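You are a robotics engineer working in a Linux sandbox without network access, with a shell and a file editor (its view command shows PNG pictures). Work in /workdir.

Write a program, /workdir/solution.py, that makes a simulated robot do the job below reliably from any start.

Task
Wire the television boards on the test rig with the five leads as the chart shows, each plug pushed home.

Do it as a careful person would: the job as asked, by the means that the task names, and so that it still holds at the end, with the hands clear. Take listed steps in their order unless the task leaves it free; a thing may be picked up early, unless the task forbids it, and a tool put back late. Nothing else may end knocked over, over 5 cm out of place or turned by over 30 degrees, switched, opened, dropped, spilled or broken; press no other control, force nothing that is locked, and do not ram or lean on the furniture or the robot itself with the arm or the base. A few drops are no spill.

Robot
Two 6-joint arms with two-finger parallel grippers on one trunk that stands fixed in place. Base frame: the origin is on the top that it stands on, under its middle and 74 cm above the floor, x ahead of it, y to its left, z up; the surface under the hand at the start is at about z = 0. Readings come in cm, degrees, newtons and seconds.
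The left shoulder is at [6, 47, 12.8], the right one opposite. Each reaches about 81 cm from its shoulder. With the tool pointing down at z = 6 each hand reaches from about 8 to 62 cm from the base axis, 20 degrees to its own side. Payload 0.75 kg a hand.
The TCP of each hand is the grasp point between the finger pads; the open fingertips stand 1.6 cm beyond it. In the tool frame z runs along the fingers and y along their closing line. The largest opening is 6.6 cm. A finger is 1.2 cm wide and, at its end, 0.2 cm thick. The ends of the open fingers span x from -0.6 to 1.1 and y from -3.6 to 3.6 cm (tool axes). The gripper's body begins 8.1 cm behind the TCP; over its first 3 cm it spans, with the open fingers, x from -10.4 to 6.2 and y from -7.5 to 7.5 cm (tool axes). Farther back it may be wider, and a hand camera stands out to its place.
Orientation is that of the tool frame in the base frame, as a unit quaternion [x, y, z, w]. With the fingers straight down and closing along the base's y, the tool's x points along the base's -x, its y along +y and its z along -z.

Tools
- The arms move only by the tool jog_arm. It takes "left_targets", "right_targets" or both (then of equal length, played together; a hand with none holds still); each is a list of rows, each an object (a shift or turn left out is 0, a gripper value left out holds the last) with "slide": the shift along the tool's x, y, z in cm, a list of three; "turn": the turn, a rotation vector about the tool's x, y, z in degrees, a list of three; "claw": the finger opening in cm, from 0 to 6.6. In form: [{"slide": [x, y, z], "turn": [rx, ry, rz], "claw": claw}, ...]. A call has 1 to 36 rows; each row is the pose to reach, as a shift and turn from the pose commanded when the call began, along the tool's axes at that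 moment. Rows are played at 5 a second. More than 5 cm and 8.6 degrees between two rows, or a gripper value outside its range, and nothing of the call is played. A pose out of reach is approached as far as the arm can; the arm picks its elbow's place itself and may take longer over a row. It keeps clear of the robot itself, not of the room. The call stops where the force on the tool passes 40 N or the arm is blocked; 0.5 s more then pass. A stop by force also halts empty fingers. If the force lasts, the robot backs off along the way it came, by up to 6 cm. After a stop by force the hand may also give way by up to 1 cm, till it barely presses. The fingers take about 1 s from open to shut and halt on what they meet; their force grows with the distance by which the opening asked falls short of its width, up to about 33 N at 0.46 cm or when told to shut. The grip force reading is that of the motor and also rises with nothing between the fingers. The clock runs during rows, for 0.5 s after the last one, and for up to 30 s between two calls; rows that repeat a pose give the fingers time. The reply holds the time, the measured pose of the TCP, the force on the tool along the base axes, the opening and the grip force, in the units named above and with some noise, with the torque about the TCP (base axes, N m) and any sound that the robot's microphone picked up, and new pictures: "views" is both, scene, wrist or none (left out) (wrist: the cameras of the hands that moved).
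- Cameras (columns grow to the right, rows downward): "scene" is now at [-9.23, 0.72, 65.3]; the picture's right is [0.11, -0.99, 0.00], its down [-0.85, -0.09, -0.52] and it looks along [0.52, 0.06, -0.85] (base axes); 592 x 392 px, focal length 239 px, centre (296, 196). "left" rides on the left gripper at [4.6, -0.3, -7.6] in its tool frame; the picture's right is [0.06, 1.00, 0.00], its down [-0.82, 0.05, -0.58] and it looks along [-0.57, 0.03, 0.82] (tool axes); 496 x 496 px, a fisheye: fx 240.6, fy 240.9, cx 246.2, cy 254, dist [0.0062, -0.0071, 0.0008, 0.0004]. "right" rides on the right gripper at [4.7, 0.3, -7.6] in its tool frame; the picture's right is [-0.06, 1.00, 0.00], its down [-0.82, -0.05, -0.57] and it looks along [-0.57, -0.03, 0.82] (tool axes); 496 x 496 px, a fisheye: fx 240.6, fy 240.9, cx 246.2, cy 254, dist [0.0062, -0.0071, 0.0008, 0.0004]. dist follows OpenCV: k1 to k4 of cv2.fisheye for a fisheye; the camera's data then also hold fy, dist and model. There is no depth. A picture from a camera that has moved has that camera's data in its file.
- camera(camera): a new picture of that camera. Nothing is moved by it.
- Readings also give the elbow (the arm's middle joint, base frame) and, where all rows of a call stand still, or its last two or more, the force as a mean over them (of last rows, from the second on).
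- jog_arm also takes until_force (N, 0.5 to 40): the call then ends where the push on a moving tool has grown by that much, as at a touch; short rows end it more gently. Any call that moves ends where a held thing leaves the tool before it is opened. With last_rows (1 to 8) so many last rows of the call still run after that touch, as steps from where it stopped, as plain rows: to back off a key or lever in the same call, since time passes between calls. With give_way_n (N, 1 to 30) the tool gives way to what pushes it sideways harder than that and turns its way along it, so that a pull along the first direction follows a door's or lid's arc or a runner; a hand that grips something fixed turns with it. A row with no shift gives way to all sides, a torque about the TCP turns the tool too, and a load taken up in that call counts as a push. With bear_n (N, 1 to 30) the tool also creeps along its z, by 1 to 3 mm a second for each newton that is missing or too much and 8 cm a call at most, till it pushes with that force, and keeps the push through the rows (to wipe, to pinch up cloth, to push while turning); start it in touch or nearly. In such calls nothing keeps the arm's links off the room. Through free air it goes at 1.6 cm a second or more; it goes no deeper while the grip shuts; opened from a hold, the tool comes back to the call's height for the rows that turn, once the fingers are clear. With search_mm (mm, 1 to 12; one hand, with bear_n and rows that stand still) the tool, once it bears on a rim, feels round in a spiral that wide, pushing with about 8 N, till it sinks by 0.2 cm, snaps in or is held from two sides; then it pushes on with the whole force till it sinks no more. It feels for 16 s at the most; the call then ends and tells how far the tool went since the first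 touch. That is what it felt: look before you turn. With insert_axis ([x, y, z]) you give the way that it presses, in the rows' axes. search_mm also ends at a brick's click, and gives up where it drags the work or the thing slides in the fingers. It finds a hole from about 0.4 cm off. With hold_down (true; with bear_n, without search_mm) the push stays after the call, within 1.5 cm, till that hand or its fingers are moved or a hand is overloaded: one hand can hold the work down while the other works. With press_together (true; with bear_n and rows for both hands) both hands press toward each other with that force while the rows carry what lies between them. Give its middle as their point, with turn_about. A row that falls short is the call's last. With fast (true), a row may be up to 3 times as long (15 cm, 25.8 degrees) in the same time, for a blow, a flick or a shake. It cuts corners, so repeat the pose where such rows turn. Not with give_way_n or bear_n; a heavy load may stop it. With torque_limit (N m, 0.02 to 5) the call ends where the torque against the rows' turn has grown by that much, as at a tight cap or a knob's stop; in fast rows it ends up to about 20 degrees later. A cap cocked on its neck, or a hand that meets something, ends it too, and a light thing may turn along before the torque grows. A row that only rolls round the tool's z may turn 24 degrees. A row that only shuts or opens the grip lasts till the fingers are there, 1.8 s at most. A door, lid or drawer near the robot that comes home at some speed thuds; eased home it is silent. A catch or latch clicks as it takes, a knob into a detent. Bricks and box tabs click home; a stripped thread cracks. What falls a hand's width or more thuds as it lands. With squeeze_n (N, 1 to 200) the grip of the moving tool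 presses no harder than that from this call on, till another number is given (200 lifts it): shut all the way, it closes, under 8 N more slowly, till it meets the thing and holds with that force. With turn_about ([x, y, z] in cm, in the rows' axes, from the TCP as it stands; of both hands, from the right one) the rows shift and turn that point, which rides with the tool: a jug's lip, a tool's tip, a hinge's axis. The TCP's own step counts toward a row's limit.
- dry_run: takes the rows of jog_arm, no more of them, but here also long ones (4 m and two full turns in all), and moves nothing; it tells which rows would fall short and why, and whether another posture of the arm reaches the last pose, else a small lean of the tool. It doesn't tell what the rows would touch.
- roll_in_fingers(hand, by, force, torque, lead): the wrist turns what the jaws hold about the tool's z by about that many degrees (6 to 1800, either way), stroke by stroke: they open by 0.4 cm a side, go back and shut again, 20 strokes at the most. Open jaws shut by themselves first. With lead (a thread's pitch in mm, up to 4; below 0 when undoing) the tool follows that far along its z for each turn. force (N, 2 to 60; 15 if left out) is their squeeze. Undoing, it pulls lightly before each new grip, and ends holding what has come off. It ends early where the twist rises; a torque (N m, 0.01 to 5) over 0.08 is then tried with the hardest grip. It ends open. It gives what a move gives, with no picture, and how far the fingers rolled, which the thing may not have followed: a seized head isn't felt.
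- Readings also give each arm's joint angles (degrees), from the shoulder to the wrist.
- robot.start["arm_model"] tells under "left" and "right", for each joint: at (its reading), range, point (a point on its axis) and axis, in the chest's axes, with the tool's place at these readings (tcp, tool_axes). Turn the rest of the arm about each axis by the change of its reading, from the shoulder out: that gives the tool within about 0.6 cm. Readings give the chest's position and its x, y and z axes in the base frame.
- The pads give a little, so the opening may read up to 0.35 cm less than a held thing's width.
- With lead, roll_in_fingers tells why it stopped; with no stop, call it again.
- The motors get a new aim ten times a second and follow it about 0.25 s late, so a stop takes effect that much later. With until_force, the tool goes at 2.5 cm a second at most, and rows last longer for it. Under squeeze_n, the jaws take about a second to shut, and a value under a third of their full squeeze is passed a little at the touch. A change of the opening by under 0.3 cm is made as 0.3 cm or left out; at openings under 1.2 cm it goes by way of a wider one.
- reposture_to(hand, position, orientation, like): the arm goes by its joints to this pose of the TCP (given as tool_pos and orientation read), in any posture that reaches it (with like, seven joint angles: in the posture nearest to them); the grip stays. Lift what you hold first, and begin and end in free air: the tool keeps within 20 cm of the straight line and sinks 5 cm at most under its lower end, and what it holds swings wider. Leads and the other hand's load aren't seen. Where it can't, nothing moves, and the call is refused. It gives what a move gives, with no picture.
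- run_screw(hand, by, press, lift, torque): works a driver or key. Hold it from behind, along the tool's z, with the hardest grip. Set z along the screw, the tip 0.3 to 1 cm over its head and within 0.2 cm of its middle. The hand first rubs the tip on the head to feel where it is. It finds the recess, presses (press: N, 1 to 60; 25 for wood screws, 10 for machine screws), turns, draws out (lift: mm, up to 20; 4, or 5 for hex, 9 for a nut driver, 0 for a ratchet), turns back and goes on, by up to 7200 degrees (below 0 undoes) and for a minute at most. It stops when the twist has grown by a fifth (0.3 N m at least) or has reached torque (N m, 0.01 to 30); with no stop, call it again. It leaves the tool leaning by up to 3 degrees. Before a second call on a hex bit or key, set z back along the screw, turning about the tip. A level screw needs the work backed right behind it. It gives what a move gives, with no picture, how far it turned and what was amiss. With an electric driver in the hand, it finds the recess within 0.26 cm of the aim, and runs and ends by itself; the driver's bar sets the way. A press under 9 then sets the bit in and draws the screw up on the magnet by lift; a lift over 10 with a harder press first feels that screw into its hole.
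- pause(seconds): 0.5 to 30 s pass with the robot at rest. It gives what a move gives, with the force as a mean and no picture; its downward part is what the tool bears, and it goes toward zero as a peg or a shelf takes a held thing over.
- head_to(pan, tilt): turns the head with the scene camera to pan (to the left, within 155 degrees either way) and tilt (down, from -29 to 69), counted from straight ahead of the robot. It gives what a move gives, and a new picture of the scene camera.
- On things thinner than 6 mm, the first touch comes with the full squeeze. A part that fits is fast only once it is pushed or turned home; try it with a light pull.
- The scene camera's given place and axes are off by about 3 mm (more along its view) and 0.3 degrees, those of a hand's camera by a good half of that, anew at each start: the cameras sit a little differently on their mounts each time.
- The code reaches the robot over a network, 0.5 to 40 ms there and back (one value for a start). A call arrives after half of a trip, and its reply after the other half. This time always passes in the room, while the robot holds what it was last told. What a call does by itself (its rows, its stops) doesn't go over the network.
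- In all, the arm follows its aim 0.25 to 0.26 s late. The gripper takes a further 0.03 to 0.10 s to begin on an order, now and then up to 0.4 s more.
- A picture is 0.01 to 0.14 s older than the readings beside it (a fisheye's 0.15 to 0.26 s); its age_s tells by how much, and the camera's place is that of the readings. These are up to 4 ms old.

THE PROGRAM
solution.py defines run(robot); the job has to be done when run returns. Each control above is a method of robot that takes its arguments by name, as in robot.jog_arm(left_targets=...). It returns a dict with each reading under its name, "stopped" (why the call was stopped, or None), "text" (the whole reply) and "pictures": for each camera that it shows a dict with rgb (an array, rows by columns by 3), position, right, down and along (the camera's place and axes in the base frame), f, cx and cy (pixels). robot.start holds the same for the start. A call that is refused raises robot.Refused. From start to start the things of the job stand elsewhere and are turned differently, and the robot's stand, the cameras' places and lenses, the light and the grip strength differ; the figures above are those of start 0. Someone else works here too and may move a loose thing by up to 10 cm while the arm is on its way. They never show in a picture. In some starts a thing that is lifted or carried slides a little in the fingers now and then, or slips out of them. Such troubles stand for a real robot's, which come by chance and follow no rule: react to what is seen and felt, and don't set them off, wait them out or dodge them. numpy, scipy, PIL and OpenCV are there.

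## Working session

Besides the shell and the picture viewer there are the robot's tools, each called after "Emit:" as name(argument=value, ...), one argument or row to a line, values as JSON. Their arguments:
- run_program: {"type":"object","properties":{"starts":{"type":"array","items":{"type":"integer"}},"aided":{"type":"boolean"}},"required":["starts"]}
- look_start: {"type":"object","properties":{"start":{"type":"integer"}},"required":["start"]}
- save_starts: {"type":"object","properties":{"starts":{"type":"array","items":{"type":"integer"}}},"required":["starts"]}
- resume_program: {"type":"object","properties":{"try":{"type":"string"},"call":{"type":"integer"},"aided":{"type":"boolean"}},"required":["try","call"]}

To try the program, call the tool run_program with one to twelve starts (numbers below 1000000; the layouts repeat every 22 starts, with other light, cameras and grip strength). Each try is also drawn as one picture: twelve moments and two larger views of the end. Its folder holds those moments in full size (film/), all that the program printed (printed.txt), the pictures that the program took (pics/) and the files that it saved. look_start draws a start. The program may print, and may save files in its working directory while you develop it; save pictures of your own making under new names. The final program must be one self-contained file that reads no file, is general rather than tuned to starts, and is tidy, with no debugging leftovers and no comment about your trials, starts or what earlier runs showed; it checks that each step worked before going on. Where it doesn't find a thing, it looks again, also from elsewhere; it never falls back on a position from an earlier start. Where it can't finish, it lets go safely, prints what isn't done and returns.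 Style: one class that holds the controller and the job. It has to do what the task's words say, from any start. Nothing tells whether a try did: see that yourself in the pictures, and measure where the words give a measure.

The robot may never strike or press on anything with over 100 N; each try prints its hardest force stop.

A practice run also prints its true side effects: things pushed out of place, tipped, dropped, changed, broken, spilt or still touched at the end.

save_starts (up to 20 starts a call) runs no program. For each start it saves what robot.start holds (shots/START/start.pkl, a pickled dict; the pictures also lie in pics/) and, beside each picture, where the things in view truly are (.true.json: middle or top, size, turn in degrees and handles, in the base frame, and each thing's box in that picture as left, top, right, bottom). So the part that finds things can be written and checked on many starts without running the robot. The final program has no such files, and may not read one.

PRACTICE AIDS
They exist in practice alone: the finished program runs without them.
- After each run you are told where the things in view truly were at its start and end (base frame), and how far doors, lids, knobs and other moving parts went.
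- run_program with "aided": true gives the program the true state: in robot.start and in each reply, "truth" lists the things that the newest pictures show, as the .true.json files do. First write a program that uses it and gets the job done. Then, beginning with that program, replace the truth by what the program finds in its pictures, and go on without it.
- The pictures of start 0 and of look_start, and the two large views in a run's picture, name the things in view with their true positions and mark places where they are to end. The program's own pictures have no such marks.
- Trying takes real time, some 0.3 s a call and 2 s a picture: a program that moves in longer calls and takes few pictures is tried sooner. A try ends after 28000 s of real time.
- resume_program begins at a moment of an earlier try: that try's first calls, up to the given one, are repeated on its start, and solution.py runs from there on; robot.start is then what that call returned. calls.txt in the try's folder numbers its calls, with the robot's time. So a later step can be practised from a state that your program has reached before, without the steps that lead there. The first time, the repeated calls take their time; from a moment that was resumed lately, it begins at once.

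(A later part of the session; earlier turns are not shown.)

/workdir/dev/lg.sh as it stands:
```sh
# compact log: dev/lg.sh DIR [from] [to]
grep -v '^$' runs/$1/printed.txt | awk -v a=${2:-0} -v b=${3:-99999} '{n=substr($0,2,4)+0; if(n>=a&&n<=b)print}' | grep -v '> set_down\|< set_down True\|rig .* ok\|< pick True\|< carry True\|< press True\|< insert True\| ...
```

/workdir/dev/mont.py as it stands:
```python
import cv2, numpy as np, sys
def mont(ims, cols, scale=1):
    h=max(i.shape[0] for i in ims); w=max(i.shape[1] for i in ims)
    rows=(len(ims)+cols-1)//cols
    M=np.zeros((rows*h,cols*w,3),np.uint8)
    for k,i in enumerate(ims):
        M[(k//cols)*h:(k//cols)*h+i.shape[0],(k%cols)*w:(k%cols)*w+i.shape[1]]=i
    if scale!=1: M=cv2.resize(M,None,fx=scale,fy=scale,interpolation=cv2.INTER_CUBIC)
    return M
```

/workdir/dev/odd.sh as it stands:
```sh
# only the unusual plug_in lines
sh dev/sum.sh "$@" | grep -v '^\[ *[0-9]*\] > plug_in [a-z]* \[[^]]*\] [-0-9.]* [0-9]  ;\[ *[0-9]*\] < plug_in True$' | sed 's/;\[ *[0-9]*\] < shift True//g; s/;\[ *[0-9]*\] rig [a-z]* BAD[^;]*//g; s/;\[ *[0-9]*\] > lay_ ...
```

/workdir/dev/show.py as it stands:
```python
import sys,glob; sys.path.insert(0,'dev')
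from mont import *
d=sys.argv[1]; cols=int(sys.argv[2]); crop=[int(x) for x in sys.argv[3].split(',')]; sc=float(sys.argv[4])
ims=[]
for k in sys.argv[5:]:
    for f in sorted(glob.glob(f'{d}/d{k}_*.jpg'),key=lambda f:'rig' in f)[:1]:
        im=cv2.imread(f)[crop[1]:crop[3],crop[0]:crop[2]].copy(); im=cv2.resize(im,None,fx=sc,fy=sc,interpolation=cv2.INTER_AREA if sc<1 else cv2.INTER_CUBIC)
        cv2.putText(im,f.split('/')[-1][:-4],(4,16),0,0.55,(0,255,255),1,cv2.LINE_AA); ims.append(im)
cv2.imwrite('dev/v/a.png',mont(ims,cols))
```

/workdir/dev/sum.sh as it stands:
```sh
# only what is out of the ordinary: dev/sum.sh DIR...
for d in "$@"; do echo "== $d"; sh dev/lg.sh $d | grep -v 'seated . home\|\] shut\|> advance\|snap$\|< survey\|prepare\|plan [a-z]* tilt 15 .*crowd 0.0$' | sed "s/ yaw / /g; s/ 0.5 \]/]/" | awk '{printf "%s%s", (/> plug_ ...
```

Emit:
run_program(
  starts=[315,337,58109,308,309,310],
  aided=true,
)

```text
start 315: the program ran to its end; ended at 604 s after 436 calls; force stops 0; side effects: none; picture: runs/034_start315/film.png
truly, at the start (base frame, cm): red lead middle [27.3, 35.8, 0.3]; red plug middle [36.0, 34.2, 0.5], turned -121.0 degrees; red plug middle [32.6, 28.7, 0.5], turned -121.0 degrees; black lead middle [22.7, 18.7, 0.3]; black plug middle [30.6, 22.8, 0.5], turned -84.0 degrees; black plug middle [31.2, 16.3, 0.5], turned -84.0 degrees; blue lead middle [20.5, -13.9, 0.4]; blue plug middle [25.9, -6.9, 0.5], turned -60.0 degrees; blue plug middle [29.3, -12.6, 0.5], turned -60.0 degrees; yellow lead middle [17.2, -28.1, 0.3]; yellow plug middle [22.6, -18.8, 0.5], turned -63.0 degrees; yellow plug middle [27.8, -29.0, 0.5], turned -63.0 degrees; green lead middle [20.0, -1.2, 0.2]; green plug middle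 [26.0, 10.8, 0.5], turned -69.0 degrees; green plug middle [32.5, -6.0, 0.5], turned -69.0 degrees; wiring chart middle [59.9, -16.4, 11.5], turned -92.0 degrees
truly, at the end (base frame, cm): red lead middle [27.9, 19.9, 2.9]; red plug middle [36.0, 24.0, 4.0], turned -90.0 degrees; red plug middle [35.9, 15.7, 3.9], turned -90.0 degrees; black lead middle [27.8, 6.2, 2.9]; black plug middle [36.0, 9.8, 4.0], turned -90.0 degrees; black plug middle [35.9, 2.5, 4.0], turned -90.0 degrees; blue lead middle [27.9, -16.3, 2.5]; blue plug middle [35.9, -13.2, 4.0], turned -90.0 degrees; blue plug middle [35.9, -19.4, 4.0], turned -90.0 degrees; yellow lead middle [27.6, -16.8, 2.5]; yellow plug middle [35.9, -7.9, 3.9], turned -90.0 degrees; yellow plug middle [35.9, -25.6, 3.9], turned -90.0 degrees; green lead middle [28.0, -17.0, 2.9]; green plug middle [36.0, -2.7, 4.0], turned -90.0 degrees; green plug middle [35.9, -31.4, 4.0], turned -93.0 degrees; wiring chart middle [59.9, -16.4, 11.5], turned -92.0 degrees
02 -0.07 -0.  ] yaw 0.5 roll 0.9 pitch -1.8
[428]  rig right ok 153 0.96 [-0.03 -0.06 -0.16] [-0.09  0.04  0.07] at [ -2.53 -17.07  10.06]
[428]  seated 7 home 44 0.88 [-0.   -0.03  0.01] yaw 1.3 roll 2.1 pitch -1.1
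[428]  seated 8 home 25 0.76 [-0.02 -0.05 -0.03] yaw -1.8 roll -1.1 pitch 0.7
[433]  rig right ok 106 0.96 [-0.06 -0.06 -0.17] [-0.29  0.19  0.03] at [ -2.52 -29.21   9.9 ]
[433]  seated 9 home 33 1.0 [-0.02  0.06 -0.  ] yaw -2.2 roll 0.8 pitch -0.5
All five leads are plugged home.

start 337: the program ran to its end; ended at 616 s after 444 calls; force stops 0; side effects: none; picture: runs/034_start337/film.png
truly, at the start (base frame, cm): red lead middle [27.3, 35.8, 0.3]; red plug middle [36.0, 34.2, 0.5], turned -121.0 degrees; red plug middle [32.6, 28.7, 0.5], turned -121.0 degrees; black lead middle [22.7, 18.7, 0.3]; black plug middle [30.6, 22.8, 0.5], turned -84.0 degrees; black plug middle [31.2, 16.3, 0.5], turned -84.0 degrees; blue lead middle [20.5, -13.9, 0.4]; blue plug middle [25.9, -6.9, 0.5], turned -60.0 degrees; blue plug middle [29.3, -12.6, 0.5], turned -60.0 degrees; yellow lead middle [17.2, -28.1, 0.3]; yellow plug middle [22.6, -18.8, 0.5], turned -63.0 degrees; yellow plug middle [27.8, -29.0, 0.5], turned -63.0 degrees; green lead middle [20.0, -1.2, 0.2]; green plug middle [26.0, 10.8, 0.5], turned -69.0 degrees; green plug middle [32.5, -6.0, 0.5], turned -69.0 degrees; wiring chart middle [59.9, -16.4, 11.5], turned -92.0 degrees
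truly, at the end (base frame, cm): red lead middle [27.9, 19.9, 3.0]; red plug middle [35.9, 24.0, 4.0], turned -90.0 degrees; red plug middle [36.0, 15.7, 4.0], turned -90.0 degrees; black lead middle [27.8, 6.2, 3.1]; black plug middle [35.9, 9.8, 4.0], turned -90.0 degrees; black plug middle [35.9, 2.5, 4.0], turned -90.0 degrees; blue lead middle [28.4, -14.7, 2.5]; blue plug middle [35.9, -13.1, 4.0], turned -90.0 degrees; blue plug middle [35.9, -19.4, 4.0], turned -90.0 degrees; yellow lead middle [27.6, -16.8, 2.8]; yellow plug middle [35.9, -8.0, 4.0], turned -90.0 degrees; yellow plug middle [35.9, -25.6, 4.0], turned -90.0 degrees; green lead middle [27.9, -16.6, 1.9]; green plug middle [35.9, -2.8, 4.0], turned -89.0 degrees; green plug middle [35.9, -31.4, 4.0], turned -90.0 degrees; wiring chart middle [59.9, -16.4, 11.5], turned -92.0 degrees
.03 -0.06 -0.  ] yaw 0.6 roll 0.4 pitch -2.1
[436]  rig right ok 152 0.95 [-0.06 -0.04 -0.16] [-0.09  0.09  0.11] at [ -2.69 -17.11   9.98]
[436]  seated 7 home 34 0.85 [-0.01 -0.04  0.02] yaw 1.1 roll 1.9 pitch 0.3
[436]  seated 8 home 26 0.79 [ 0.02 -0.05 -0.02] yaw -2.0 roll 0.0 pitch -0.3
[441]  rig right ok 116 0.97 [-0.04 -0.03 -0.16] [-0.32  0.24 -0.  ] at [ -2.62 -29.19   9.9 ]
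[441]  seated 9 home 39 0.85 [ 0.01 -0.01  0.01] yaw 0.8 roll 2.1 pitch -0.5
All five leads are plugged home.

start 58109: the program ran to its end; ended at 598 s after 442 calls; force stops 0; side effects: none; picture: runs/034_start58109/film.png
truly, at the start (base frame, cm): red lead middle [27.3, 35.8, 0.3]; red plug middle [36.0, 34.2, 0.5], turned -121.0 degrees; red plug middle [32.6, 28.7, 0.5], turned -121.0 degrees; black lead middle [22.7, 18.7, 0.3]; black plug middle [30.5, 22.8, 0.5], turned -84.0 degrees; black plug middle [31.2, 16.3, 0.5], turned -84.0 degrees; blue lead middle [20.5, -13.9, 0.4]; blue plug middle [25.9, -6.9, 0.5], turned -60.0 degrees; blue plug middle [29.4, -12.6, 0.5], turned -60.0 degrees; yellow lead middle [17.2, -28.1, 0.3]; yellow plug middle [22.6, -18.8, 0.5], turned -63.0 degrees; yellow plug middle [27.8, -29.0, 0.5], turned -63.0 degrees; green lead middle [20.0, -1.2, 0.2]; green plug middle [26.0, 10.8, 0.5], turned -69.0 degrees; green plug middle [32.5, -6.0, 0.5], turned -69.0 degrees; wiring chart middle [59.9, -16.4, 11.5], turned -92.0 degrees
truly, at the end (base frame, cm): red lead middle [27.9, 19.9, 2.7]; red plug middle [35.9, 24.0, 3.9], turned -90.0 degrees; red plug middle [35.9, 15.7, 3.9], turned -90.0 degrees; black lead middle [27.8, 6.2, 3.0]; black plug middle [35.9, 9.8, 4.0], turned -90.0 degrees; black plug middle [35.9, 2.5, 4.0], turned -90.0 degrees; blue lead middle [27.9, -16.3, 2.5]; blue plug middle [35.9, -13.1, 4.0], turned -90.0 degrees; blue plug middle [35.9, -19.4, 4.0], turned -90.0 degrees; yellow lead middle [27.6, -16.7, 2.7]; yellow plug middle [35.9, -7.9, 4.0], turned -90.0 degrees; yellow plug middle [35.9, -25.6, 4.0], turned -91.0 degrees; green lead middle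 [28.1, -17.1, 3.1]; green plug middle [35.9, -2.7, 4.0], turned -90.0 degrees; green plug middle [35.9, -31.4, 3.9], turned -90.0 degrees; wiring chart middle [59.9, -16.4, 11.5], turned -92.0 degrees
01 -0.06 -0.  ] yaw 0.6 roll 0.2 pitch -1.2
[434]  rig right ok 142 0.95 [-0.07 -0.03 -0.15] [-0.1   0.06 -0.  ] at [ -2.65 -17.34   9.76]
[434]  seated 7 home 41 0.82 [ 0.   -0.03  0.01] yaw 1.0 roll 2.3 pitch -0.3
[434]  seated 8 home 39 0.85 [ 0.   -0.03  0.  ] yaw -3.0 roll -3.3 pitch -0.7
[439]  rig right ok 103 0.95 [-0.07 -0.04 -0.15] [-0.21  0.19  0.1 ] at [ -2.54 -29.09   9.89]
[439]  seated 9 home 41 0.89 [-0.04 -0.01  0.01] yaw 1.5 roll 2.9 pitch 0.6
All five leads are plugged home.

start 308: the program ran to its end; ended at 610 s after 449 calls; force stops 0; side effects: none; picture: runs/034_start308/film.png
truly, at the start (base frame, cm): red lead middle [18.8, 29.3, 0.3]; red plug middle [24.3, 36.0, 0.5], turned -60.0 degrees; red plug middle [27.3, 31.1, 0.5], turned -58.0 degrees; black lead middle [19.0, 26.1, 0.5]; black plug middle [27.7, 24.6, 0.5], turned -120.0 degrees; black plug middle [25.0, 20.1, 0.5], turned -111.0 degrees; blue lead middle [18.9, -20.1, 0.4]; blue plug middle [24.4, -12.9, 0.5], turned -56.0 degrees; blue plug middle [27.3, -18.5, 0.5], turned -56.0 degrees; yellow lead middle [15.5, -27.6, 0.4]; yellow plug middle [26.4, -25.9, 0.5], turned -111.0 degrees; yellow plug middle [21.5, -35.8, 0.5], turned -110.0 degrees; green lead middle [13.5, 5.2, 0.2]; green plug middle [25.7, 10.7, 0.5], turned -108.0 degrees; green plug middle [20.1, -6.5, 0.5], turned -108.0 degrees; wiring chart middle [55.4, 9.3, 11.5], turned -89.0 degrees
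truly, at the end (base frame, cm): red lead middle [22.8, 24.9, 3.2]; red plug middle [30.9, 29.0, 4.0], turned -90.0 degrees; red plug middle [30.9, 20.7, 4.0], turned -90.0 degrees; black lead middle [22.8, 11.2, 3.0]; black plug middle [30.9, 14.8, 4.0], turned -90.0 degrees; black plug middle [30.9, 7.5, 4.0], turned -90.0 degrees; blue lead middle [22.9, -11.2, 2.4]; blue plug middle [30.9, -8.1, 4.0], turned -90.0 degrees; blue plug middle [30.9, -14.4, 4.0], turned -90.0 degrees; yellow lead middle [22.7, -11.9, 2.4]; yellow plug middle [30.9, -2.9, 4.0], turned -90.0 degrees; yellow plug middle [30.9, -20.6, 3.9], turned -90.0 degrees; green lead middle [23.1, -12.1, 3.0]; green plug middle [30.9, 2.3, 4.0], turned -90.0 degrees; green plug middle [31.0, -26.4, 4.0], turned -90.0 degrees; wiring chart middle [55.4, 9.3, 11.5], turned -89.0 degrees
03 -0.05 -0.01] yaw 0.5 roll 0.7 pitch -1.1
[441]  rig right ok 154 0.96 [-0.03 -0.01 -0.11] [-0.27  0.24  0.09] at [ -2.57 -17.33  10.12]
[441]  seated 7 home 43 0.86 [ 0.01 -0.03  0.01] yaw 1.4 roll 2.3 pitch -0.7
[441]  seated 8 home 24 0.73 [ 0.02 -0.06 -0.03] yaw -2.2 roll -0.6 pitch -0.3
[446]  rig right ok 95 0.96 [-0.06 -0.12 -0.12] [-0.26  0.22  0.05] at [ -2.42 -29.38   9.71]
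[446]  seated 9 home 40 0.87 [-0.   -0.03 -0.  ] yaw 1.9 roll 2.5 pitch -0.4
All five leads are plugged home.

start 309: the program ran to its end; ended at 573 s after 416 calls; force stops 0; side effects: none; picture: runs/034_start309/film.png
truly, at the start (base frame, cm): red lead middle [23.1, 44.5, 0.3]; red plug middle [31.8, 43.1, 0.5], turned -121.0 degrees; red plug middle [28.5, 37.5, 0.5], turned -121.0 degrees; black lead middle [28.8, 32.8, 0.3]; black plug middle [37.5, 30.7, 0.5], turned -127.0 degrees; black plug middle [33.6, 25.5, 0.5], turned -127.0 degrees; blue lead middle [29.7, -7.8, 0.3]; blue plug middle [38.3, -5.6, 0.5], turned -97.0 degrees; blue plug middle [37.5, -12.0, 0.5], turned -97.0 degrees; yellow lead middle [18.9, -23.9, 0.3]; yellow plug middle [27.1, -17.0, 0.5], turned -82.0 degrees; yellow plug middle [28.7, -28.4, 0.5], turned -82.0 degrees; green lead middle [27.2, 9.8, 0.2]; green plug middle [35.0, 20.7, 0.5], turned -78.0 degrees; green plug middle [38.7, 3.0, 0.5], turned -78.0 degrees; wiring chart middle [64.5, 12.0, 11.5], turned -90.0 degrees
truly, at the end (base frame, cm): red lead middle [32.9, 29.9, 3.0]; red plug middle [41.0, 34.0, 4.0], turned -90.0 degrees; red plug middle [40.9, 25.7, 4.0], turned -90.0 degrees; black lead middle [32.8, 15.9, 3.0]; black plug middle [40.9, 19.8, 4.0], turned -90.0 degrees; black plug middle [41.0, 12.5, 4.0], turned -90.0 degrees; blue lead middle [32.8, -6.3, 2.7]; blue plug middle [40.9, -3.1, 4.0], turned -90.0 degrees; blue plug middle [41.0, -9.4, 4.0], turned -90.0 degrees; yellow lead middle [32.5, -6.8, 2.8]; yellow plug middle [40.9, 2.0, 4.0], turned -89.0 degrees; yellow plug middle [40.9, -15.6, 3.9], turned -90.0 degrees; green lead middle [33.1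, -7.0, 3.3]; green plug middle [41.0, 7.3, 4.0], turned -90.0 degrees; green plug middle [40.9, -21.4, 4.0], turned -92.0 degrees; battery rest middle [11.9, -75.0, 0.6], turned -90.0 degrees
me 40 0.87 [ 0.03 -0.04  0.01] yaw 2.2 roll 0.7 pitch -2.3
[408]  seated 6 home 42 0.84 [ 0.04 -0.05  0.01] yaw -1.2 roll -2.4 pitch -1.8
[408]  seated 7 home 33 0.94 [ 0.02 -0.06  0.02] yaw 0.1 roll -0.3 pitch -1.5
[413]  rig right ok 126 0.97 [-0.03 -0.06 -0.08] [-0.11  0.07  0.12] at [ -2.59 -23.49   9.87]
[413]  seated 8 home 38 0.83 [-0.   -0.04  0.02] yaw 2.3 roll 2.9 pitch 0.9
[413]  seated 9 home 39 0.85 [ 0.05 -0.02  0.  ] yaw -2.4 roll -1.8 pitch -4.4
All five leads are plugged home.

start 310: the program ran to its end; ended at 592 s after 442 calls; force stops 0; side effects: none; picture: runs/034_start310/film.png
truly, at the start (base frame, cm): red lead middle [25.9, 30.9, 0.3]; red plug middle [34.8, 31.4, 0.5], turned -108.0 degrees; red plug middle [32.7, 25.2, 0.5], turned -108.0 degrees; black lead middle [18.7, 20.4, 0.3]; black plug middle [27.5, 21.5, 0.5], turned -105.0 degrees; black plug middle [25.9, 15.2, 0.5], turned -105.0 degrees; blue lead middle [24.6, -21.4, 0.3]; blue plug middle [32.6, -17.6, 0.5], turned -86.0 degrees; blue plug middle [33.1, -24.0, 0.5], turned -86.0 degrees; yellow lead middle [23.8, -34.6, 0.3]; yellow plug middle [31.8, -27.4, 0.5], turned -80.0 degrees; yellow plug middle [33.7, -38.8, 0.5], turned -80.0 degrees; green lead middle [18.1, -5.3, 0.2]; green plug middle [24.4, 6.4, 0.5], turned -70.0 degrees; green plug middle [30.4, -10.5, 0.5], turned -70.0 degrees; wiring chart middle [59.3, 1.1, 11.5], turned -89.0 degrees
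truly, at the end (base frame, cm): red lead middle [27.8, 19.9, 3.1]; red plug middle [35.9, 24.0, 4.0], turned -90.0 degrees; red plug middle [35.9, 15.7, 4.0], turned -90.0 degrees; black lead middle [27.8, 6.2, 3.0]; black plug middle [35.9, 9.8, 4.0], turned -90.0 degrees; black plug middle [35.9, 2.5, 4.0], turned -90.0 degrees; blue lead middle [27.9, -16.3, 2.4]; blue plug middle [35.9, -13.1, 4.0], turned -90.0 degrees; blue plug middle [35.9, -19.4, 4.0], turned -90.0 degrees; yellow lead middle [27.6, -16.8, 2.4]; yellow plug middle [35.9, -8.0, 3.9], turned -90.0 degrees; yellow plug middle [35.9, -25.6, 3.9], turned -91.0 degrees; green lead middle [28.1, -17.1, 2.9]; green plug middle [35.9, -2.7, 3.9], turned -90.0 degrees; green plug middle [35.9, -31.4, 4.0], turned -90.0 degrees
2 -0.05  0.  ] yaw 0.7 roll 0.5 pitch -1.3
[434]  rig right ok 142 0.97 [-0.06 -0.06 -0.06] [-0.03  0.01  0.07] at [ -2.65 -17.28  10.05]
[434]  seated 7 home 37 1.0 [ 0.03 -0.01 -0.  ] yaw 0.0 roll -0.7 pitch -2.3
[434]  seated 8 home 38 0.83 [-0.03 -0.04 -0.  ] yaw -2.7 roll -2.3 pitch -0.1
[439]  rig right ok 102 0.96 [-0.05 -0.13 -0.13] [-0.25  0.19  0.12] at [ -2.56 -29.23  10.1 ]
[439]  seated 9 home 40 0.87 [ 0.02 -0.   -0.  ] yaw 1.4 roll 2.2 pitch -1.5
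All five leads are plugged home.
```

```bash
cd /workdir; W=420 sh dev/odd.sh 034_start315 034_start337 034_start58109 034_start308 034_start309 034_start310; sh dev/lg.sh 034_start337 0 130 | grep 'survey\|plug_in \|shift\|aside' | cut -c1-140; ls runs/034_start337/d*survey* | head -8; python dev/show.py runs/034_start337 4 120,140,880,900 0.45 $(ls runs/034_start337/d*survey* | head -12 | sed 's/.*\/d\([0-9]*\)_.*/\1/')
```

```text
== 034_start315

[ 10] > lay_aside yellow [-7.8, -14.2]  ;[ 13] > shift yellow [-14.45 -13.65] 27.4 [-13. -19.15 0.5 ] -15.0  ; lay_down right yellow [-13. -19.15] -15.0  
[107] > lay_aside green [-7.8, -14.2, -2.6, -20.4]  ;[110] > shift green [-4.61 -0.85] 20.4 [-6. 2.39 0.5 ] 15.0  ; lay_down right green [-6. 2.39] 15.0  
[379] > plug_in red [-5.79 33.59] 39.1 0  ;[407] < plug_in True  ;All five leads are plugged home.
== 034_start337

[ 10] > lay_aside yellow [-7.8, -14.2]  ;[ 13] > shift yellow [-14.46 -13.64] 27.5 [-13. -19.15 0.5 ] -15.0  ;[ 23] move F [-3.09, -3.06, 12.99] miss [0.02 0.12 0.18]   ; lay_down right yellow [-13. -19.15] -15.0  
[ 69] > plug_in blue [-10.59 -1.66] 60.6 6  ;[ 79] move F [-1.27, -2.21, 12.06] miss [0.12 0.14 0.29]   ;[104] < plug_in True
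[109] > lay_aside green [-7.8, -14.2, -2.6, -20.4]  ;[112] > shift green [-4.43 -0.74] 20.3 [-6. 2.39 0.5 ] 15.0  ; lay_down right green [-6. 2.39] 15.0  
[240] > plug_in green [-10.5 -0.74] 46.3 4  ;[256] held SLID 26 1.0 d [ 0.07 -0.02 -0.28] [ -0.13 -14.45 0.25] toe [0.4 0.01 0.12] tilt 1 w 1.3  ;[270] < plug_in True
[384] > plug_in red [-5.63 33.6] 39.2 0  ;[415] < plug_in True  ;All five leads are plugged home.
== 034_start58109

[ 10] > lay_aside yellow [-7.8, -14.2]  ;[ 13] > shift yellow [-14.44 -13.65] 27.5 [-13. -19.15 0.5 ] -15.0  ; lay_down right yellow [-13. -19.15] -15.0  
[102] > lay_aside green [-7.8, -14.2, -2.6, -20.4]  ;[105] > shift green [-4.47 -0.8] 20.8 [-6. 2.39 0.5 ] 15.0  ; lay_down right green [-6. 2.39] 15.0  
[126] > plug_in yellow [-12.97 -19.22] -7.4 5  ;[139] move F [-2.7, -0.52, 11.98] miss [0.01 0.03 0.13]   ;[159] < plug_in True
[384] > plug_in red [-5.7 33.58] 39.1 0  ;[413] < plug_in True  ;All five leads are plugged home.
== 034_start308

[ 10] > lay_aside green [-7.8, -14.2, -2.6, -20.4]  ;[ 13] > shift green [-11.88 -6.06] -18.1 [-12. 2.39 0.5 ] 15.0  ; lay_down right green [-12. 2.39] 15.0  
[ 72] > free_up blue [ -2.92 -19.02] -15.8  ;[ 72] > shift yellow [ -5.38 -20.72] -41.4 [ -8. -24.95 0.5 ] -40.0  ; lay_down right yellow [ -8. -24.95] -40.0  
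[132] > plug_in yellow [ -4.84 -19.72] -44.9 5  ;[133] plan right tilt 33 slack 22.7 13.6 crowd 0.0  ;[135] again TILTED [ -4.92 -19.59 0.97] -46.3 roll 5.2 pitch -19.3  ;[138] again TILTED [ -4.83 -19.64 0.87] -47.3 roll 7.6 pitch -19.2  ;[161] < plug_in True
[391] > plug_in red [-7.63 35.81] 52.9 0  ;[420] < plug_in True  ;All five leads are plugged home.
== 034_start309

[ 10] > lay_aside green [-7.8, -14.2, -2.6, -20.4]  ;[ 14] > shift green [-3.31 -1.69] 11.7 [-6. 2.39 0.5 ] 15.0  ; lay_down left green [-6. 2.39] 15.0  
[149] > plug_in yellow [-13.06 -23.16] -66.6 8  ;[181] < plug_in True
[190] > plug_in green [-5.95 2.17] 19.3 9  ;[208] held SLID 15 0.88 d [ 0.32 -0.01 -0.24] [ 0.01 -4.03 -0.11] toe [-0.09 -0. 0.19] tilt 11 w 1.3  ;[222] < plug_in True
[228] > plug_in green [-9.24 0.71] 49.6 4  ;[258] < plug_in True  ;[263] NOT OVER red black
[330] > plug_in red [-13.62 33.14] -30.9 1  ;[340] move F [-6.7, 2.83, 15.65] miss [ 0.09 -0.07 0.2 ]   ;[359] < plug_in True
[364] > plug_in red [-9.33 35.29] 59.7 0  ;[392] < plug_in True  ;All five leads are plugged home.
== 034_start310

[ 10] > lay_aside green [-7.8, -14.2, -2.6, -20.4]  ;[ 13] > shift green [-6.57 -5.32] 19.5 [-7. 2.39 0.5 ] 15.0  ; lay_down right green [-7. 2.39] 15.0  
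[383] > plug_in red [-5.02 33.17] 35.0 0  ;[401] held SLID 19 1.0 d [ 0.31 -0. -0.24] [ 0.13 -3.24 -0.06] toe [ 0.09 -0.01 0.21] tilt 11 w 1.3  ;[413] < plug_in True  ;All five leads are plugged home.
[ 10] < survey ['[-11.12 -1.78 0.5 ] yaw 29.1', '[-7.59 -7.52 0.5 ] yaw 30.3']
[ 10] > lay_aside yellow [-7.8, -14.2]
[ 13] < survey ['[-14.46 -13.64 0.5 ] yaw 27.5', '[ -9.11 -23.99 0.5 ] yaw 27.5']
[ 13] > shift yellow [-14.46 -13.64 0.5 ] yaw 27.5 [-13. -19.15 0.5 ] yaw -15.0
[ 29] < shift True
[ 34] < survey ['[-11.11 -1.74 0.5 ] yaw 29.9', '[-7.62 -7.46 0.5 ] yaw 30.2']
[ 34] > plug_in blue [-7.62 -7.46 0.5 ] yaw 30.2 7
[ 64] < plug_in True
[ 69] < survey ['[-10.59 -1.66 0.5 ] yaw 60.6']
[ 69] > plug_in blue [-10.59 -1.66 0.5 ] yaw 60.6 6
[104] < plug_in True
[109] < survey ['[-12.86 -18.96 0.5 ] yaw -6.5', '[ -9.11 -24.01 0.5 ] yaw 26.2']
[109] > lay_aside green [-7.8, -14.2, -2.6, -20.4]
[112] < survey ['[-11.02 16.06 0.5 ] yaw 20.4', '[-4.43 -0.74 0.5 ] yaw 20.3']
[112] > shift green [-4.43 -0.74 0.5 ] yaw 20.3 [-6. 2.39 0.5 ] yaw 15.0
[127] < shift True
runs/034_start337/d010_survey.jpg
runs/034_start337/d013_survey.jpg
runs/034_start337/d034_survey.jpg
runs/034_start337/d069_survey.jpg
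runs/034_start337/d109_survey.jpg
runs/034_start337/d112_survey.jpg
runs/034_start337/d132_survey.jpg
runs/034_start337/d167_survey.jpg
```

View /workdir/dev/v/a.png

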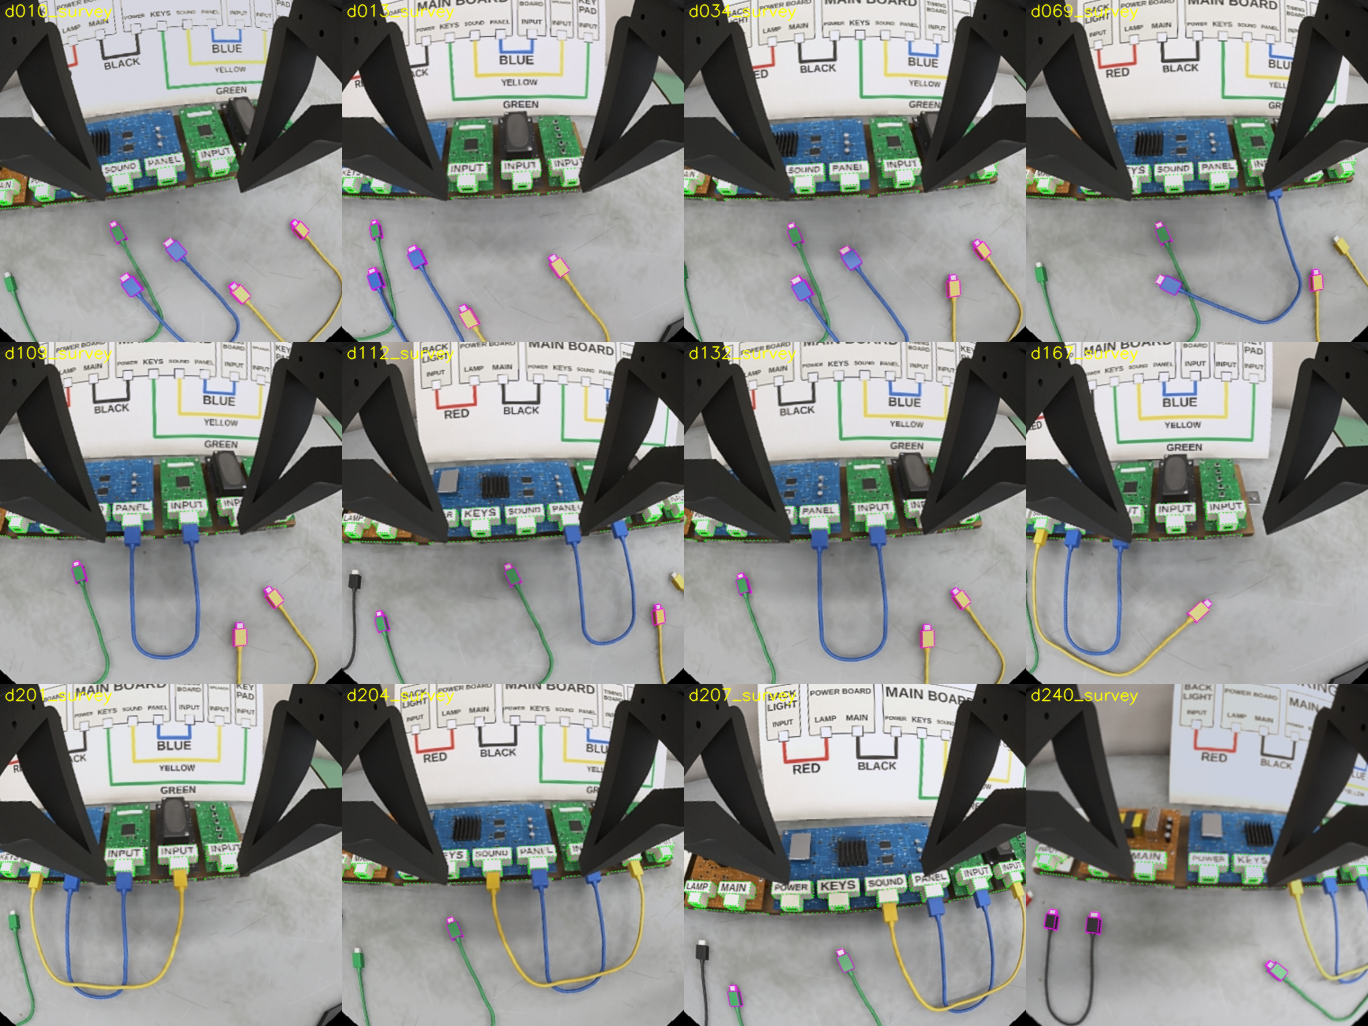

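Emit:
run_program(
  starts=[311,312,313,314,316,317],
  aided=true,
)

```text
start 311: the program ran to its end; ended at 642 s after 473 calls; force stops 0; side effects: none; picture: runs/035_start311/film.png
truly, at the start (base frame, cm): red lead middle [9.7, 26.6, 0.3]; red plug middle [18.3, 29.2, 0.5], turned -95.0 degrees; red plug middle [17.6, 22.6, 0.5], turned -95.0 degrees; black lead middle [19.2, 21.5, 0.3]; black plug middle [26.8, 26.1, 0.5], turned -80.0 degrees; black plug middle [27.9, 19.7, 0.5], turned -80.0 degrees; blue lead middle [13.7, -13.9, 0.3]; blue plug middle [21.0, -8.9, 0.5], turned -76.0 degrees; blue plug middle [22.5, -14.8, 0.5], turned -75.0 degrees; yellow lead middle [10.5, -22.9, 0.4]; yellow plug middle [20.3, -21.8, 0.5], turned -119.0 degrees; yellow plug middle [16.9, -32.3, 0.5], turned -120.0 degrees; green lead middle [14.2, 3.6, 0.2]; green plug middle [23.2, 13.4, 0.5], turned -85.0 degrees; green plug middle [24.8, -4.5, 0.5], turned -85.0 degrees; wiring chart middle [55.7, 0.9, 11.5], turned -90.0 degrees
truly, at the end (base frame, cm): red lead middle [22.9, 24.9, 2.9]; red plug middle [30.9, 29.0, 4.0], turned -90.0 degrees; red plug middle [30.9, 20.7, 4.0], turned -90.0 degrees; black lead middle [22.8, 11.2, 3.0]; black plug middle [30.9, 14.8, 4.0], turned -90.0 degrees; black plug middle [31.0, 7.5, 4.0], turned -90.0 degrees; blue lead middle [22.8, -11.3, 2.7]; blue plug middle [31.0, -8.1, 4.0], turned -90.0 degrees; blue plug middle [30.9, -14.4, 4.0], turned -90.0 degrees; yellow lead middle [22.5, -11.8, 2.9]; yellow plug middle [30.9, -2.9, 4.0], turned -89.0 degrees; yellow plug middle [30.9, -20.6, 4.0], turned -90.0 degrees; green lead middle [23.1, -12.1, 3.3]; green plug middle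 [30.9, 2.3, 4.0], turned -90.0 degrees; green plug middle [30.9, -26.4, 4.0], turned -91.0 degrees
2 -0.06  0.01] yaw 0.4 roll 0.6 pitch -1.2
[465]  rig right ok 149 0.92 [-0.04 -0.02 -0.09] [-0.23  0.13  0.07] at [ -2.53 -17.04  10.1 ]
[465]  seated 7 home 33 0.89 [-0.03 -0.07  0.02] yaw 0.9 roll 1.8 pitch -0.7
[465]  seated 8 home 28 0.85 [ 0.01 -0.05 -0.02] yaw -1.2 roll 0.0 pitch -1.1
[470]  rig right ok 101 0.95 [-0.   -0.09 -0.14] [-0.25  0.28  0.13] at [ -2.53 -29.15  10.  ]
[470]  seated 9 home 36 0.95 [ 0.01  0.03 -0.01] yaw -0.2 roll 1.9 pitch -1.7
All five leads are plugged home.

start 312: the program ran to its end; ended at 621 s after 449 calls; force stops 0; side effects: none; picture: runs/035_start312/film.png
truly, at the start (base frame, cm): red lead middle [28.7, 31.2, 0.3]; red plug middle [36.4, 35.4, 0.5], turned -83.0 degrees; red plug middle [37.2, 29.0, 0.5], turned -83.0 degrees; black lead middle [29.4, 8.2, 0.3]; black plug middle [35.2, 14.9, 0.5], turned -62.0 degrees; black plug middle [38.3, 9.2, 0.5], turned -62.0 degrees; blue lead middle [26.1, -21.2, 0.3]; blue plug middle [34.4, -18.1, 0.5], turned -90.0 degrees; blue plug middle [34.3, -24.6, 0.5], turned -90.0 degrees; yellow lead middle [26.2, -35.7, 0.3]; yellow plug middle [34.1, -28.5, 0.5], turned -80.0 degrees; yellow plug middle [36.1, -39.8, 0.5], turned -80.0 degrees; green lead middle [22.4, 1.7, 0.3]; green plug middle [31.9, 11.0, 0.5], turned -88.0 degrees; green plug middle [32.6, -6.8, 0.5], turned -88.0 degrees; wiring chart middle [66.0, -1.0, 11.5], turned -89.0 degrees
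truly, at the end (base frame, cm): red lead middle [32.9, 19.9, 2.9]; red plug middle [41.0, 24.0, 4.0], turned -90.0 degrees; red plug middle [41.0, 15.7, 4.0], turned -90.0 degrees; black lead middle [32.8, 6.2, 2.9]; black plug middle [41.0, 9.8, 4.0], turned -90.0 degrees; black plug middle [40.9, 2.5, 3.9], turned -90.0 degrees; blue lead middle [32.9, -16.2, 2.3]; blue plug middle [40.9, -13.1, 4.0], turned -90.0 degrees; blue plug middle [40.9, -19.4, 3.9], turned -90.0 degrees; yellow lead middle [32.5, -16.8, 2.8]; yellow plug middle [40.9, -8.0, 4.0], turned -90.0 degrees; yellow plug middle [40.9, -25.6, 3.9], turned -90.0 degrees; green lead middle [33.0, -17.2, 2.8]; green plug middle [40.9, -2.8, 4.0], turned -89.0 degrees; green plug middle [40.9, -31.4, 4.0], turned -91.0 degrees
.01 -0.05 -0.01] yaw 0.5 roll 0.5 pitch -0.8
[441]  rig right ok 149 0.97 [-0.04 -0.04 -0.13] [-0.14  0.04  0.05] at [ -2.6  -17.22  10.06]
[441]  seated 7 home 37 1.0 [-0.02 -0.01 -0.03] yaw -0.0 roll -0.6 pitch 1.3
[441]  seated 8 home 35 0.81 [-0.02 -0.04 -0.  ] yaw -2.4 roll -2.2 pitch -0.2
[446]  rig right ok 86 0.99 [-0.07 -0.11 -0.13] [-0.37  0.18  0.12] at [ -2.31 -29.44   9.58]
[446]  seated 9 home 33 1.0 [ 0.01  0.02 -0.01] yaw 0.1 roll 0.8 pitch -1.1
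All five leads are plugged home.

start 313: the program ran to its end; ended at 585 s after 428 calls; force stops 0; side effects: none; picture: runs/035_start313/film.png
truly, at the start (base frame, cm): red lead middle [24.6, 41.8, 0.3]; red plug middle [33.0, 39.2, 0.5], turned -129.0 degrees; red plug middle [28.9, 34.1, 0.5], turned -129.0 degrees; black lead middle [11.2, 16.9, 0.3]; black plug middle [18.3, 22.3, 0.5], turned -74.0 degrees; black plug middle [20.1, 16.0, 0.5], turned -74.0 degrees; blue lead middle [17.4, -10.7, 0.3]; blue plug middle [26.0, -8.7, 0.5], turned -98.0 degrees; blue plug middle [25.1, -15.2, 0.5], turned -98.0 degrees; yellow lead middle [5.1, -22.0, 0.3]; yellow plug middle [15.4, -19.2, 0.5], turned -107.0 degrees; yellow plug middle [12.0, -30.2, 0.5], turned -107.0 degrees; green lead middle [18.1, 5.8, 0.2]; green plug middle [28.2, 15.3, 0.5], turned -91.0 degrees; green plug middle [27.8, -2.7, 0.5], turned -91.0 degrees; wiring chart middle [53.9, -1.7, 11.5], turned -90.0 degrees
truly, at the end (base frame, cm): red lead middle [22.8, 24.9, 3.1]; red plug middle [30.9, 29.0, 4.0], turned -90.0 degrees; red plug middle [30.9, 20.7, 3.9], turned -90.0 degrees; black lead middle [22.8, 11.2, 3.2]; black plug middle [30.9, 14.8, 4.0], turned -90.0 degrees; black plug middle [30.9, 7.5, 4.0], turned -90.0 degrees; blue lead middle [22.9, -11.3, 2.6]; blue plug middle [30.9, -8.1, 4.0], turned -90.0 degrees; blue plug middle [30.9, -14.4, 4.0], turned -90.0 degrees; yellow lead middle [22.6, -11.8, 2.7]; yellow plug middle [30.9, -2.9, 4.0], turned -89.0 degrees; yellow plug middle [30.9, -20.6, 3.9], turned -90.0 degrees; green lead middle [23.1, -12.3, 3.2]; green plug middle [30.9, 2.3, 4.0], turned -90.0 degrees; green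 plug middle [30.9, -26.4, 4.0], turned -91.0 degrees
1 -0.06  0.01] yaw 0.6 roll 0.2 pitch -2.0
[420]  rig right ok 145 0.95 [-0.08 -0.01 -0.09] [-0.22  0.12  0.15] at [ -2.67 -17.24   9.74]
[420]  seated 7 home 44 0.88 [-0.01 -0.03  0.02] yaw 1.0 roll 2.0 pitch -1.9
[420]  seated 8 home 24 0.73 [-0.01 -0.06 -0.02] yaw -1.2 roll -0.4 pitch -0.1
[425]  rig right ok 105 0.95 [-0.01 -0.1  -0.15] [-0.33  0.24  0.06] at [ -2.58 -29.32  10.04]
[425]  seated 9 home 33 1.0 [ 0.04  0.03 -0.01] yaw -1.1 roll 0.1 pitch -4.3
All five leads are plugged home.

start 314: the program ran to its end; ended at 596 s after 436 calls; force stops 0; side effects: none; picture: runs/035_start314/film.png
truly, at the start (base frame, cm): red lead middle [17.6, 32.0, 0.3]; red plug middle [24.2, 37.8, 0.5], turned -71.0 degrees; red plug middle [26.4, 31.6, 0.5], turned -71.0 degrees; black lead middle [18.2, 21.4, 0.3]; black plug middle [26.3, 24.9, 0.5], turned -88.0 degrees; black plug middle [26.5, 18.4, 0.5], turned -88.0 degrees; blue lead middle [14.3, -7.0, 0.4]; blue plug middle [21.4, -1.4, 0.5], turned -74.0 degrees; blue plug middle [23.2, -8.7, 0.5], turned -78.0 degrees; yellow lead middle [15.5, -27.5, 0.3]; yellow plug middle [26.1, -26.6, 0.5], turned -117.0 degrees; yellow plug middle [20.8, -36.8, 0.5], turned -117.0 degrees; green lead middle [18.1, 5.2, 0.2]; green plug middle [28.3, 13.9, 0.5], turned -92.0 degrees; green plug middle [27.7, -4.1, 0.5], turned -91.0 degrees; wiring chart middle [54.7, 3.5, 11.5], turned -91.0 degrees
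truly, at the end (base frame, cm): red lead middle [22.9, 24.9, 2.9]; red plug middle [31.0, 29.0, 4.0], turned -90.0 degrees; red plug middle [31.0, 20.7, 4.0], turned -90.0 degrees; black lead middle [22.8, 11.2, 2.9]; black plug middle [31.0, 14.8, 4.0], turned -90.0 degrees; black plug middle [31.0, 7.5, 4.0], turned -90.0 degrees; blue lead middle [22.9, -11.3, 2.6]; blue plug middle [30.9, -8.1, 4.0], turned -90.0 degrees; blue plug middle [30.9, -14.4, 4.0], turned -90.0 degrees; yellow lead middle [22.6, -11.7, 2.9]; yellow plug middle [30.9, -3.0, 4.0], turned -89.0 degrees; yellow plug middle [30.9, -20.6, 4.0], turned -91.0 degrees; green lead middle [23.1, -12.1, 3.2]; green plug middle [30.9, 2.3, 4.0], turned -90.0 degrees; green plug middle [30.9, -26.4, 4.0], turned -90.0 degrees
-0.05  0.01] yaw 1.3 roll -0.4 pitch -1.7
[428]  rig right ok 134 0.95 [-0.03 -0.01 -0.06] [-0.12  0.31  0.14] at [ -2.64 -17.23   9.85]
[428]  seated 7 home 37 1.0 [ 0.05 -0.01 -0.01] yaw -0.1 roll -0.5 pitch -2.4
[428]  seated 8 home 35 0.76 [ 0.05 -0.05  0.02] yaw -2.8 roll -2.4 pitch -4.7
[433]  rig right ok 97 0.93 [ 0.03 -0.07 -0.11] [-0.31  0.37  0.11] at [ -2.66 -29.17  10.  ]
[433]  seated 9 home 32 0.97 [ 0.03  0.02 -0.01] yaw -0.3 roll 0.6 pitch -1.7
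All five leads are plugged home.

start 316: the program ran to its end; ended at 592 s after 430 calls; force stops 0; side effects: none; picture: runs/035_start316/film.png
truly, at the start (base frame, cm): red lead middle [28.1, 43.4, 0.3]; red plug middle [36.6, 41.2, 0.5], turned -125.0 degrees; red plug middle [32.9, 35.9, 0.5], turned -125.0 degrees; black lead middle [29.9, 19.0, 0.3]; black plug middle [38.1, 20.3, 0.5], turned -95.0 degrees; black plug middle [37.5, 13.9, 0.5], turned -95.0 degrees; blue lead middle [26.9, -7.2, 0.3]; blue plug middle [36.1, -7.6, 0.5], turned -121.0 degrees; blue plug middle [32.7, -13.2, 0.5], turned -121.0 degrees; yellow lead middle [20.8, -22.2, 0.3]; yellow plug middle [31.2, -19.8, 0.5], turned -110.0 degrees; yellow plug middle [27.4, -30.6, 0.5], turned -110.0 degrees; green lead middle [21.7, 6.1, 0.2]; green plug middle [32.0, 14.7, 0.5], turned -92.0 degrees; green plug middle [31.3, -3.3, 0.5], turned -92.0 degrees; wiring chart middle [65.6, -2.0, 11.5], turned -89.0 degrees
truly, at the end (base frame, cm): red lead middle [32.9, 24.9, 2.9]; red plug middle [41.0, 29.0, 3.9], turned -90.0 degrees; red plug middle [41.0, 20.7, 4.0], turned -90.0 degrees; black lead middle [33.0, 12.3, 2.8]; black plug middle [41.0, 14.8, 4.0], turned -90.0 degrees; black plug middle [40.9, 7.5, 3.9], turned -90.0 degrees; blue lead middle [32.9, -12.2, 2.6]; blue plug middle [40.9, -8.1, 4.0], turned -90.0 degrees; blue plug middle [40.9, -14.4, 4.0], turned -90.0 degrees; yellow lead middle [32.7, -11.9, 2.3]; yellow plug middle [40.9, -2.9, 4.0], turned -90.0 degrees; yellow plug middle [40.9, -20.6, 4.0], turned -90.0 degrees; green lead middle [33.0, -12.1, 2.9]; green plug middle [41.0, 2.3, 4.0], turned -90.0 degrees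; green plug middle [40.9, -26.4, 3.9], turned -91.0 degrees
0.02 -0.05  0.01] yaw 0.7 roll 0.8 pitch -1.4
[422]  rig right ok 156 0.96 [-0.01 -0.03 -0.07] [-0.08  0.07 -0.02] at [ -2.41 -17.13  10.02]
[422]  seated 7 home 44 0.88 [-0.   -0.03  0.02] yaw 0.9 roll 2.0 pitch -0.4
[422]  seated 8 home 33 1.0 [ 0.02 -0.05 -0.02] yaw -1.3 roll 1.0 pitch -0.5
[427]  rig right ok 104 0.97 [-0.03 -0.05 -0.06] [-0.25  0.09  0.12] at [ -2.46 -29.16   9.96]
[427]  seated 9 home 44 0.96 [-0.1  -0.03  0.01] yaw 1.5 roll 3.5 pitch 1.8
All five leads are plugged home.

start 317: the program ran to its end; ended at 587 s after 432 calls; force stops 0; side effects: none; picture: runs/035_start317/film.png
truly, at the start (base frame, cm): red lead middle [26.9, 36.4, 0.4]; red plug middle [33.4, 43.1, 0.5], turned -63.0 degrees; red plug middle [35.2, 36.8, 0.6], turned -62.0 degrees; black lead middle [24.3, 29.1, 0.5]; black plug middle [32.7, 29.4, 0.5], turned -115.0 degrees; black plug middle [31.2, 22.7, 0.5], turned -114.0 degrees; blue lead middle [17.8, -17.4, 0.4]; blue plug middle [24.0, -11.0, 0.5], turned -65.0 degrees; blue plug middle [26.7, -17.0, 0.5], turned -65.0 degrees; yellow lead middle [18.9, -23.0, 0.3]; yellow plug middle [29.6, -23.1, 0.5], turned -123.0 degrees; yellow plug middle [23.3, -32.7, 0.5], turned -123.0 degrees; green lead middle [18.2, 2.9, 0.2]; green plug middle [28.2, 11.7, 0.5], turned -91.0 degrees; green plug middle [28.0, -6.3, 0.5], turned -91.0 degrees; wiring chart middle [59.5, 3.9, 11.5], turned -90.0 degrees
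truly, at the end (base frame, cm): red lead middle [28.8, 22.3, 2.8]; red plug middle [35.9, 29.0, 3.9], turned -90.0 degrees; red plug middle [36.0, 20.7, 4.0], turned -90.0 degrees; black lead middle [28.2, 13.0, 3.0]; black plug middle [36.0, 14.8, 4.0], turned -90.0 degrees; black plug middle [36.0, 7.5, 4.0], turned -90.0 degrees; blue lead middle [27.8, -11.3, 2.7]; blue plug middle [35.9, -8.1, 4.0], turned -90.0 degrees; blue plug middle [35.9, -14.5, 4.0], turned -90.0 degrees; yellow lead middle [27.5, -11.8, 2.8]; yellow plug middle [35.9, -2.9, 4.0], turned -90.0 degrees; yellow plug middle [35.9, -20.6, 3.9], turned -90.0 degrees; green lead middle [27.9, -11.8, 3.1]; green plug middle [36.0, 2.3, 4.0], turned -90.0 degrees; green plug middle [35.9, -26.3, 4.0], turned -96.0 degrees
.02 -0.06  0.  ] yaw 0.7 roll 0.8 pitch -2.1
[424]  rig right ok 141 0.94 [-0.04 -0.02 -0.12] [-0.16  0.02  0.17] at [ -2.75 -16.93   9.8 ]
[424]  seated 7 home 30 0.81 [-0.   -0.05  0.02] yaw 1.5 roll 1.3 pitch -0.4
[424]  seated 8 home 24 0.73 [ 0.01 -0.05 -0.02] yaw -1.6 roll 0.5 pitch 0.1
[429]  rig right ok 100 0.97 [-0.03 -0.07 -0.11] [-0.36  0.25  0.07] at [ -2.71 -29.45   9.95]
[429]  seated 9 home 33 1.0 [-0.04  0.13  0.01] yaw -4.8 roll 0.5 pitch -2.3
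All five leads are plugged home.
```

```bash
cd /workdir; W=420 sh dev/odd.sh $(ls runs | grep ^035)
```

```text
== 035_start311

[ 10] > lay_aside green [-7.8, -14.2, -2.6, -20.4]  ;[ 13] > shift green [-7.26 -4.25] 4.5 [-7. 2.39 0.5 ] 15.0  ; lay_down right green [-7. 2.39] 15.0  
[110] > plug_in yellow [-11.65 -21.49] -30.1 5  ;[121] move F [-2.91, -1.8, 15.3] miss [ 0.03 -0.01 0.13]   ;[127] held SLID 21 0.95 d [ 0.17 -0.01 -0.13] [-0.01 -6.61 -0.06] toe [0.27 0. 0.1 ] tilt 9 w 1.28  ;[141] < plug_in True
[219] > plug_in green [-10.14 2.38] 56.2 4  ;[254] < plug_in True  ;[259] OVER red black
[259] > lay_aside red [-7.8, -14.2, -2.6, -20.4, 2.6, -26.2, 15.1, 7.8, 26.4, 20.0]  ;[262] > shift red [-13.8 29.68] -4.8 [-6. 37.42 0.5 ] 15.0  ;[273] move F [-3.75, 2.41, 12.81] miss [-0.03 -0.18 0.17]   ; lay_down left red [-6. 37.42] 15.0    ;[284] OVER red black
[284] > lay_aside red [-7.8, -14.2, -2.6, -20.4, 2.6, -26.2, 15.1, 7.8, 26.4, 20.0]  ;[287] > shift red [-14.2 22.38] -53.2 [-9. 31.42 0.5 ] 15.0  ;[296] move F [-1.86, 3.83, 11.79] miss [ 0.03 -0.05 0.13]   ; lay_down left red [-9. 31.42] 15.0  
[413] > plug_in red [-8.06 34.36] 51.7 0  ;[425] move F [-2.15, 0.07, 11.96] miss [ 0.05 -0.03 0.15]   ;[444] < plug_in True  ;All five leads are plugged home.
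== 035_start312

[ 10] > lay_aside green [-7.8, -14.2, -2.6, -20.4]  ;[ 13] > shift green [-9.37 -1.56] 2.3 [-9. 2.39 0.5 ] 15.0  ; lay_down right green [-9. 2.39] 15.0  
[232] > plug_in green [-11.6 7.74] 81.5 4  ;[250] held SLID 24 1.0 d [-0.45 -0.02 -0.11] [-0.1 -0.1 -0.02] toe [ 0.77 0.01 -0.08] tilt 14 w 1.28  ;[268] < plug_in True
[349] > plug_in red [-4.87 34.41] 7.9 1  ;[360] move F [-4.28, 0.67, 12.4] miss [-0.03 -0.04 0.13]   ;[380] < plug_in True
[385] > plug_in red [-8.05 34.6] 52.2 0  ;[420] < plug_in True  ;All five leads are plugged home.
== 035_start313

[ 10] > lay_aside green [-7.8, -14.2, -2.6, -20.4]  ;[ 13] > shift green [-4.2 -2.42] -2.5 [-6. 2.39 0.5 ] 15.0  ; lay_down right green [-6. 2.39] 15.0  
[140] > plug_in yellow [-17.26 -22.5] -82.0 8  ;[172] < plug_in True  ;[184] NOT OVER black green
[258] > plug_in black [-12.03 16.24] 16.9 3  ;[268] move F [-2.84, 1.19, 13.1] miss [-0.02 -0.01 0.17]   ;[290] < plug_in True
[296] > plug_in black [-12.29 21.92] 73.3 2  ;[326] < plug_in True
[370] > plug_in red [-5.33 33.45] 37.1 0  ;[399] < plug_in True  ;All five leads are plugged home.
== 035_start314

[ 89] > lay_aside green [-7.8, -14.2, -2.6, -20.4]  ;[ 92] > shift green [-4.33 -3.8] -1.5 [-6. 2.39 0.5 ] 15.0  ; lay_down right green [-6. 2.39] 15.0  
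[156] > plug_in yellow [-11.9 -23.05] -61.3 8  ;[192] < plug_in True
[376] > plug_in red [-8.43 34.88] 54.6 0  ;[407] < plug_in True  ;All five leads are plugged home.
== 035_start316

[ 10] > lay_aside green [-7.8, -14.2, -2.6, -20.4]  ;[ 13] > shift green [-10.74 -3.] -2.5 [-11. 2.39 0.5 ] 15.0  ; lay_down right green [-11. 2.39] 15.0  
[369] > plug_in red [-7.87 34.77] 52.1 0  ;[401] < plug_in True  ;All five leads are plugged home.
== 035_start317

[ 10] > lay_aside green [-7.8, -14.2, -2.6, -20.4]  ;[ 13] > shift green [-9.08 -5.99] -1.0 [-9. 2.39 0.5 ] 15.0  ; lay_down right green [-9. 2.39] 15.0  
[ 36] > plug_in blue [-13. -10.85] 25.4 6  ;[ 47] move F [-1.94, -2.86, 13.37] miss [0.04 0. 0.25]   ;[ 69] < plug_in True
[333] > plug_in red [-7.1 25.3 0.5] 90.9 1  ;[336] again TILTED [-7.05 25.42 0.54] 93.3 roll -16.3 pitch -8.0  ;[339] again TILTED [-7. 25.18 0.92] 94.3 roll -17.7 pitch -11.6  ;[366] < plug_in True
[371] > plug_in red [-10.76 28.22] 61.9 0  ;[379] again TILTED [-10.65 28.29 0.63] 61.5 roll -11.3 pitch -0.8  ;[403] < plug_in True  ;All five leads are plugged home.
```

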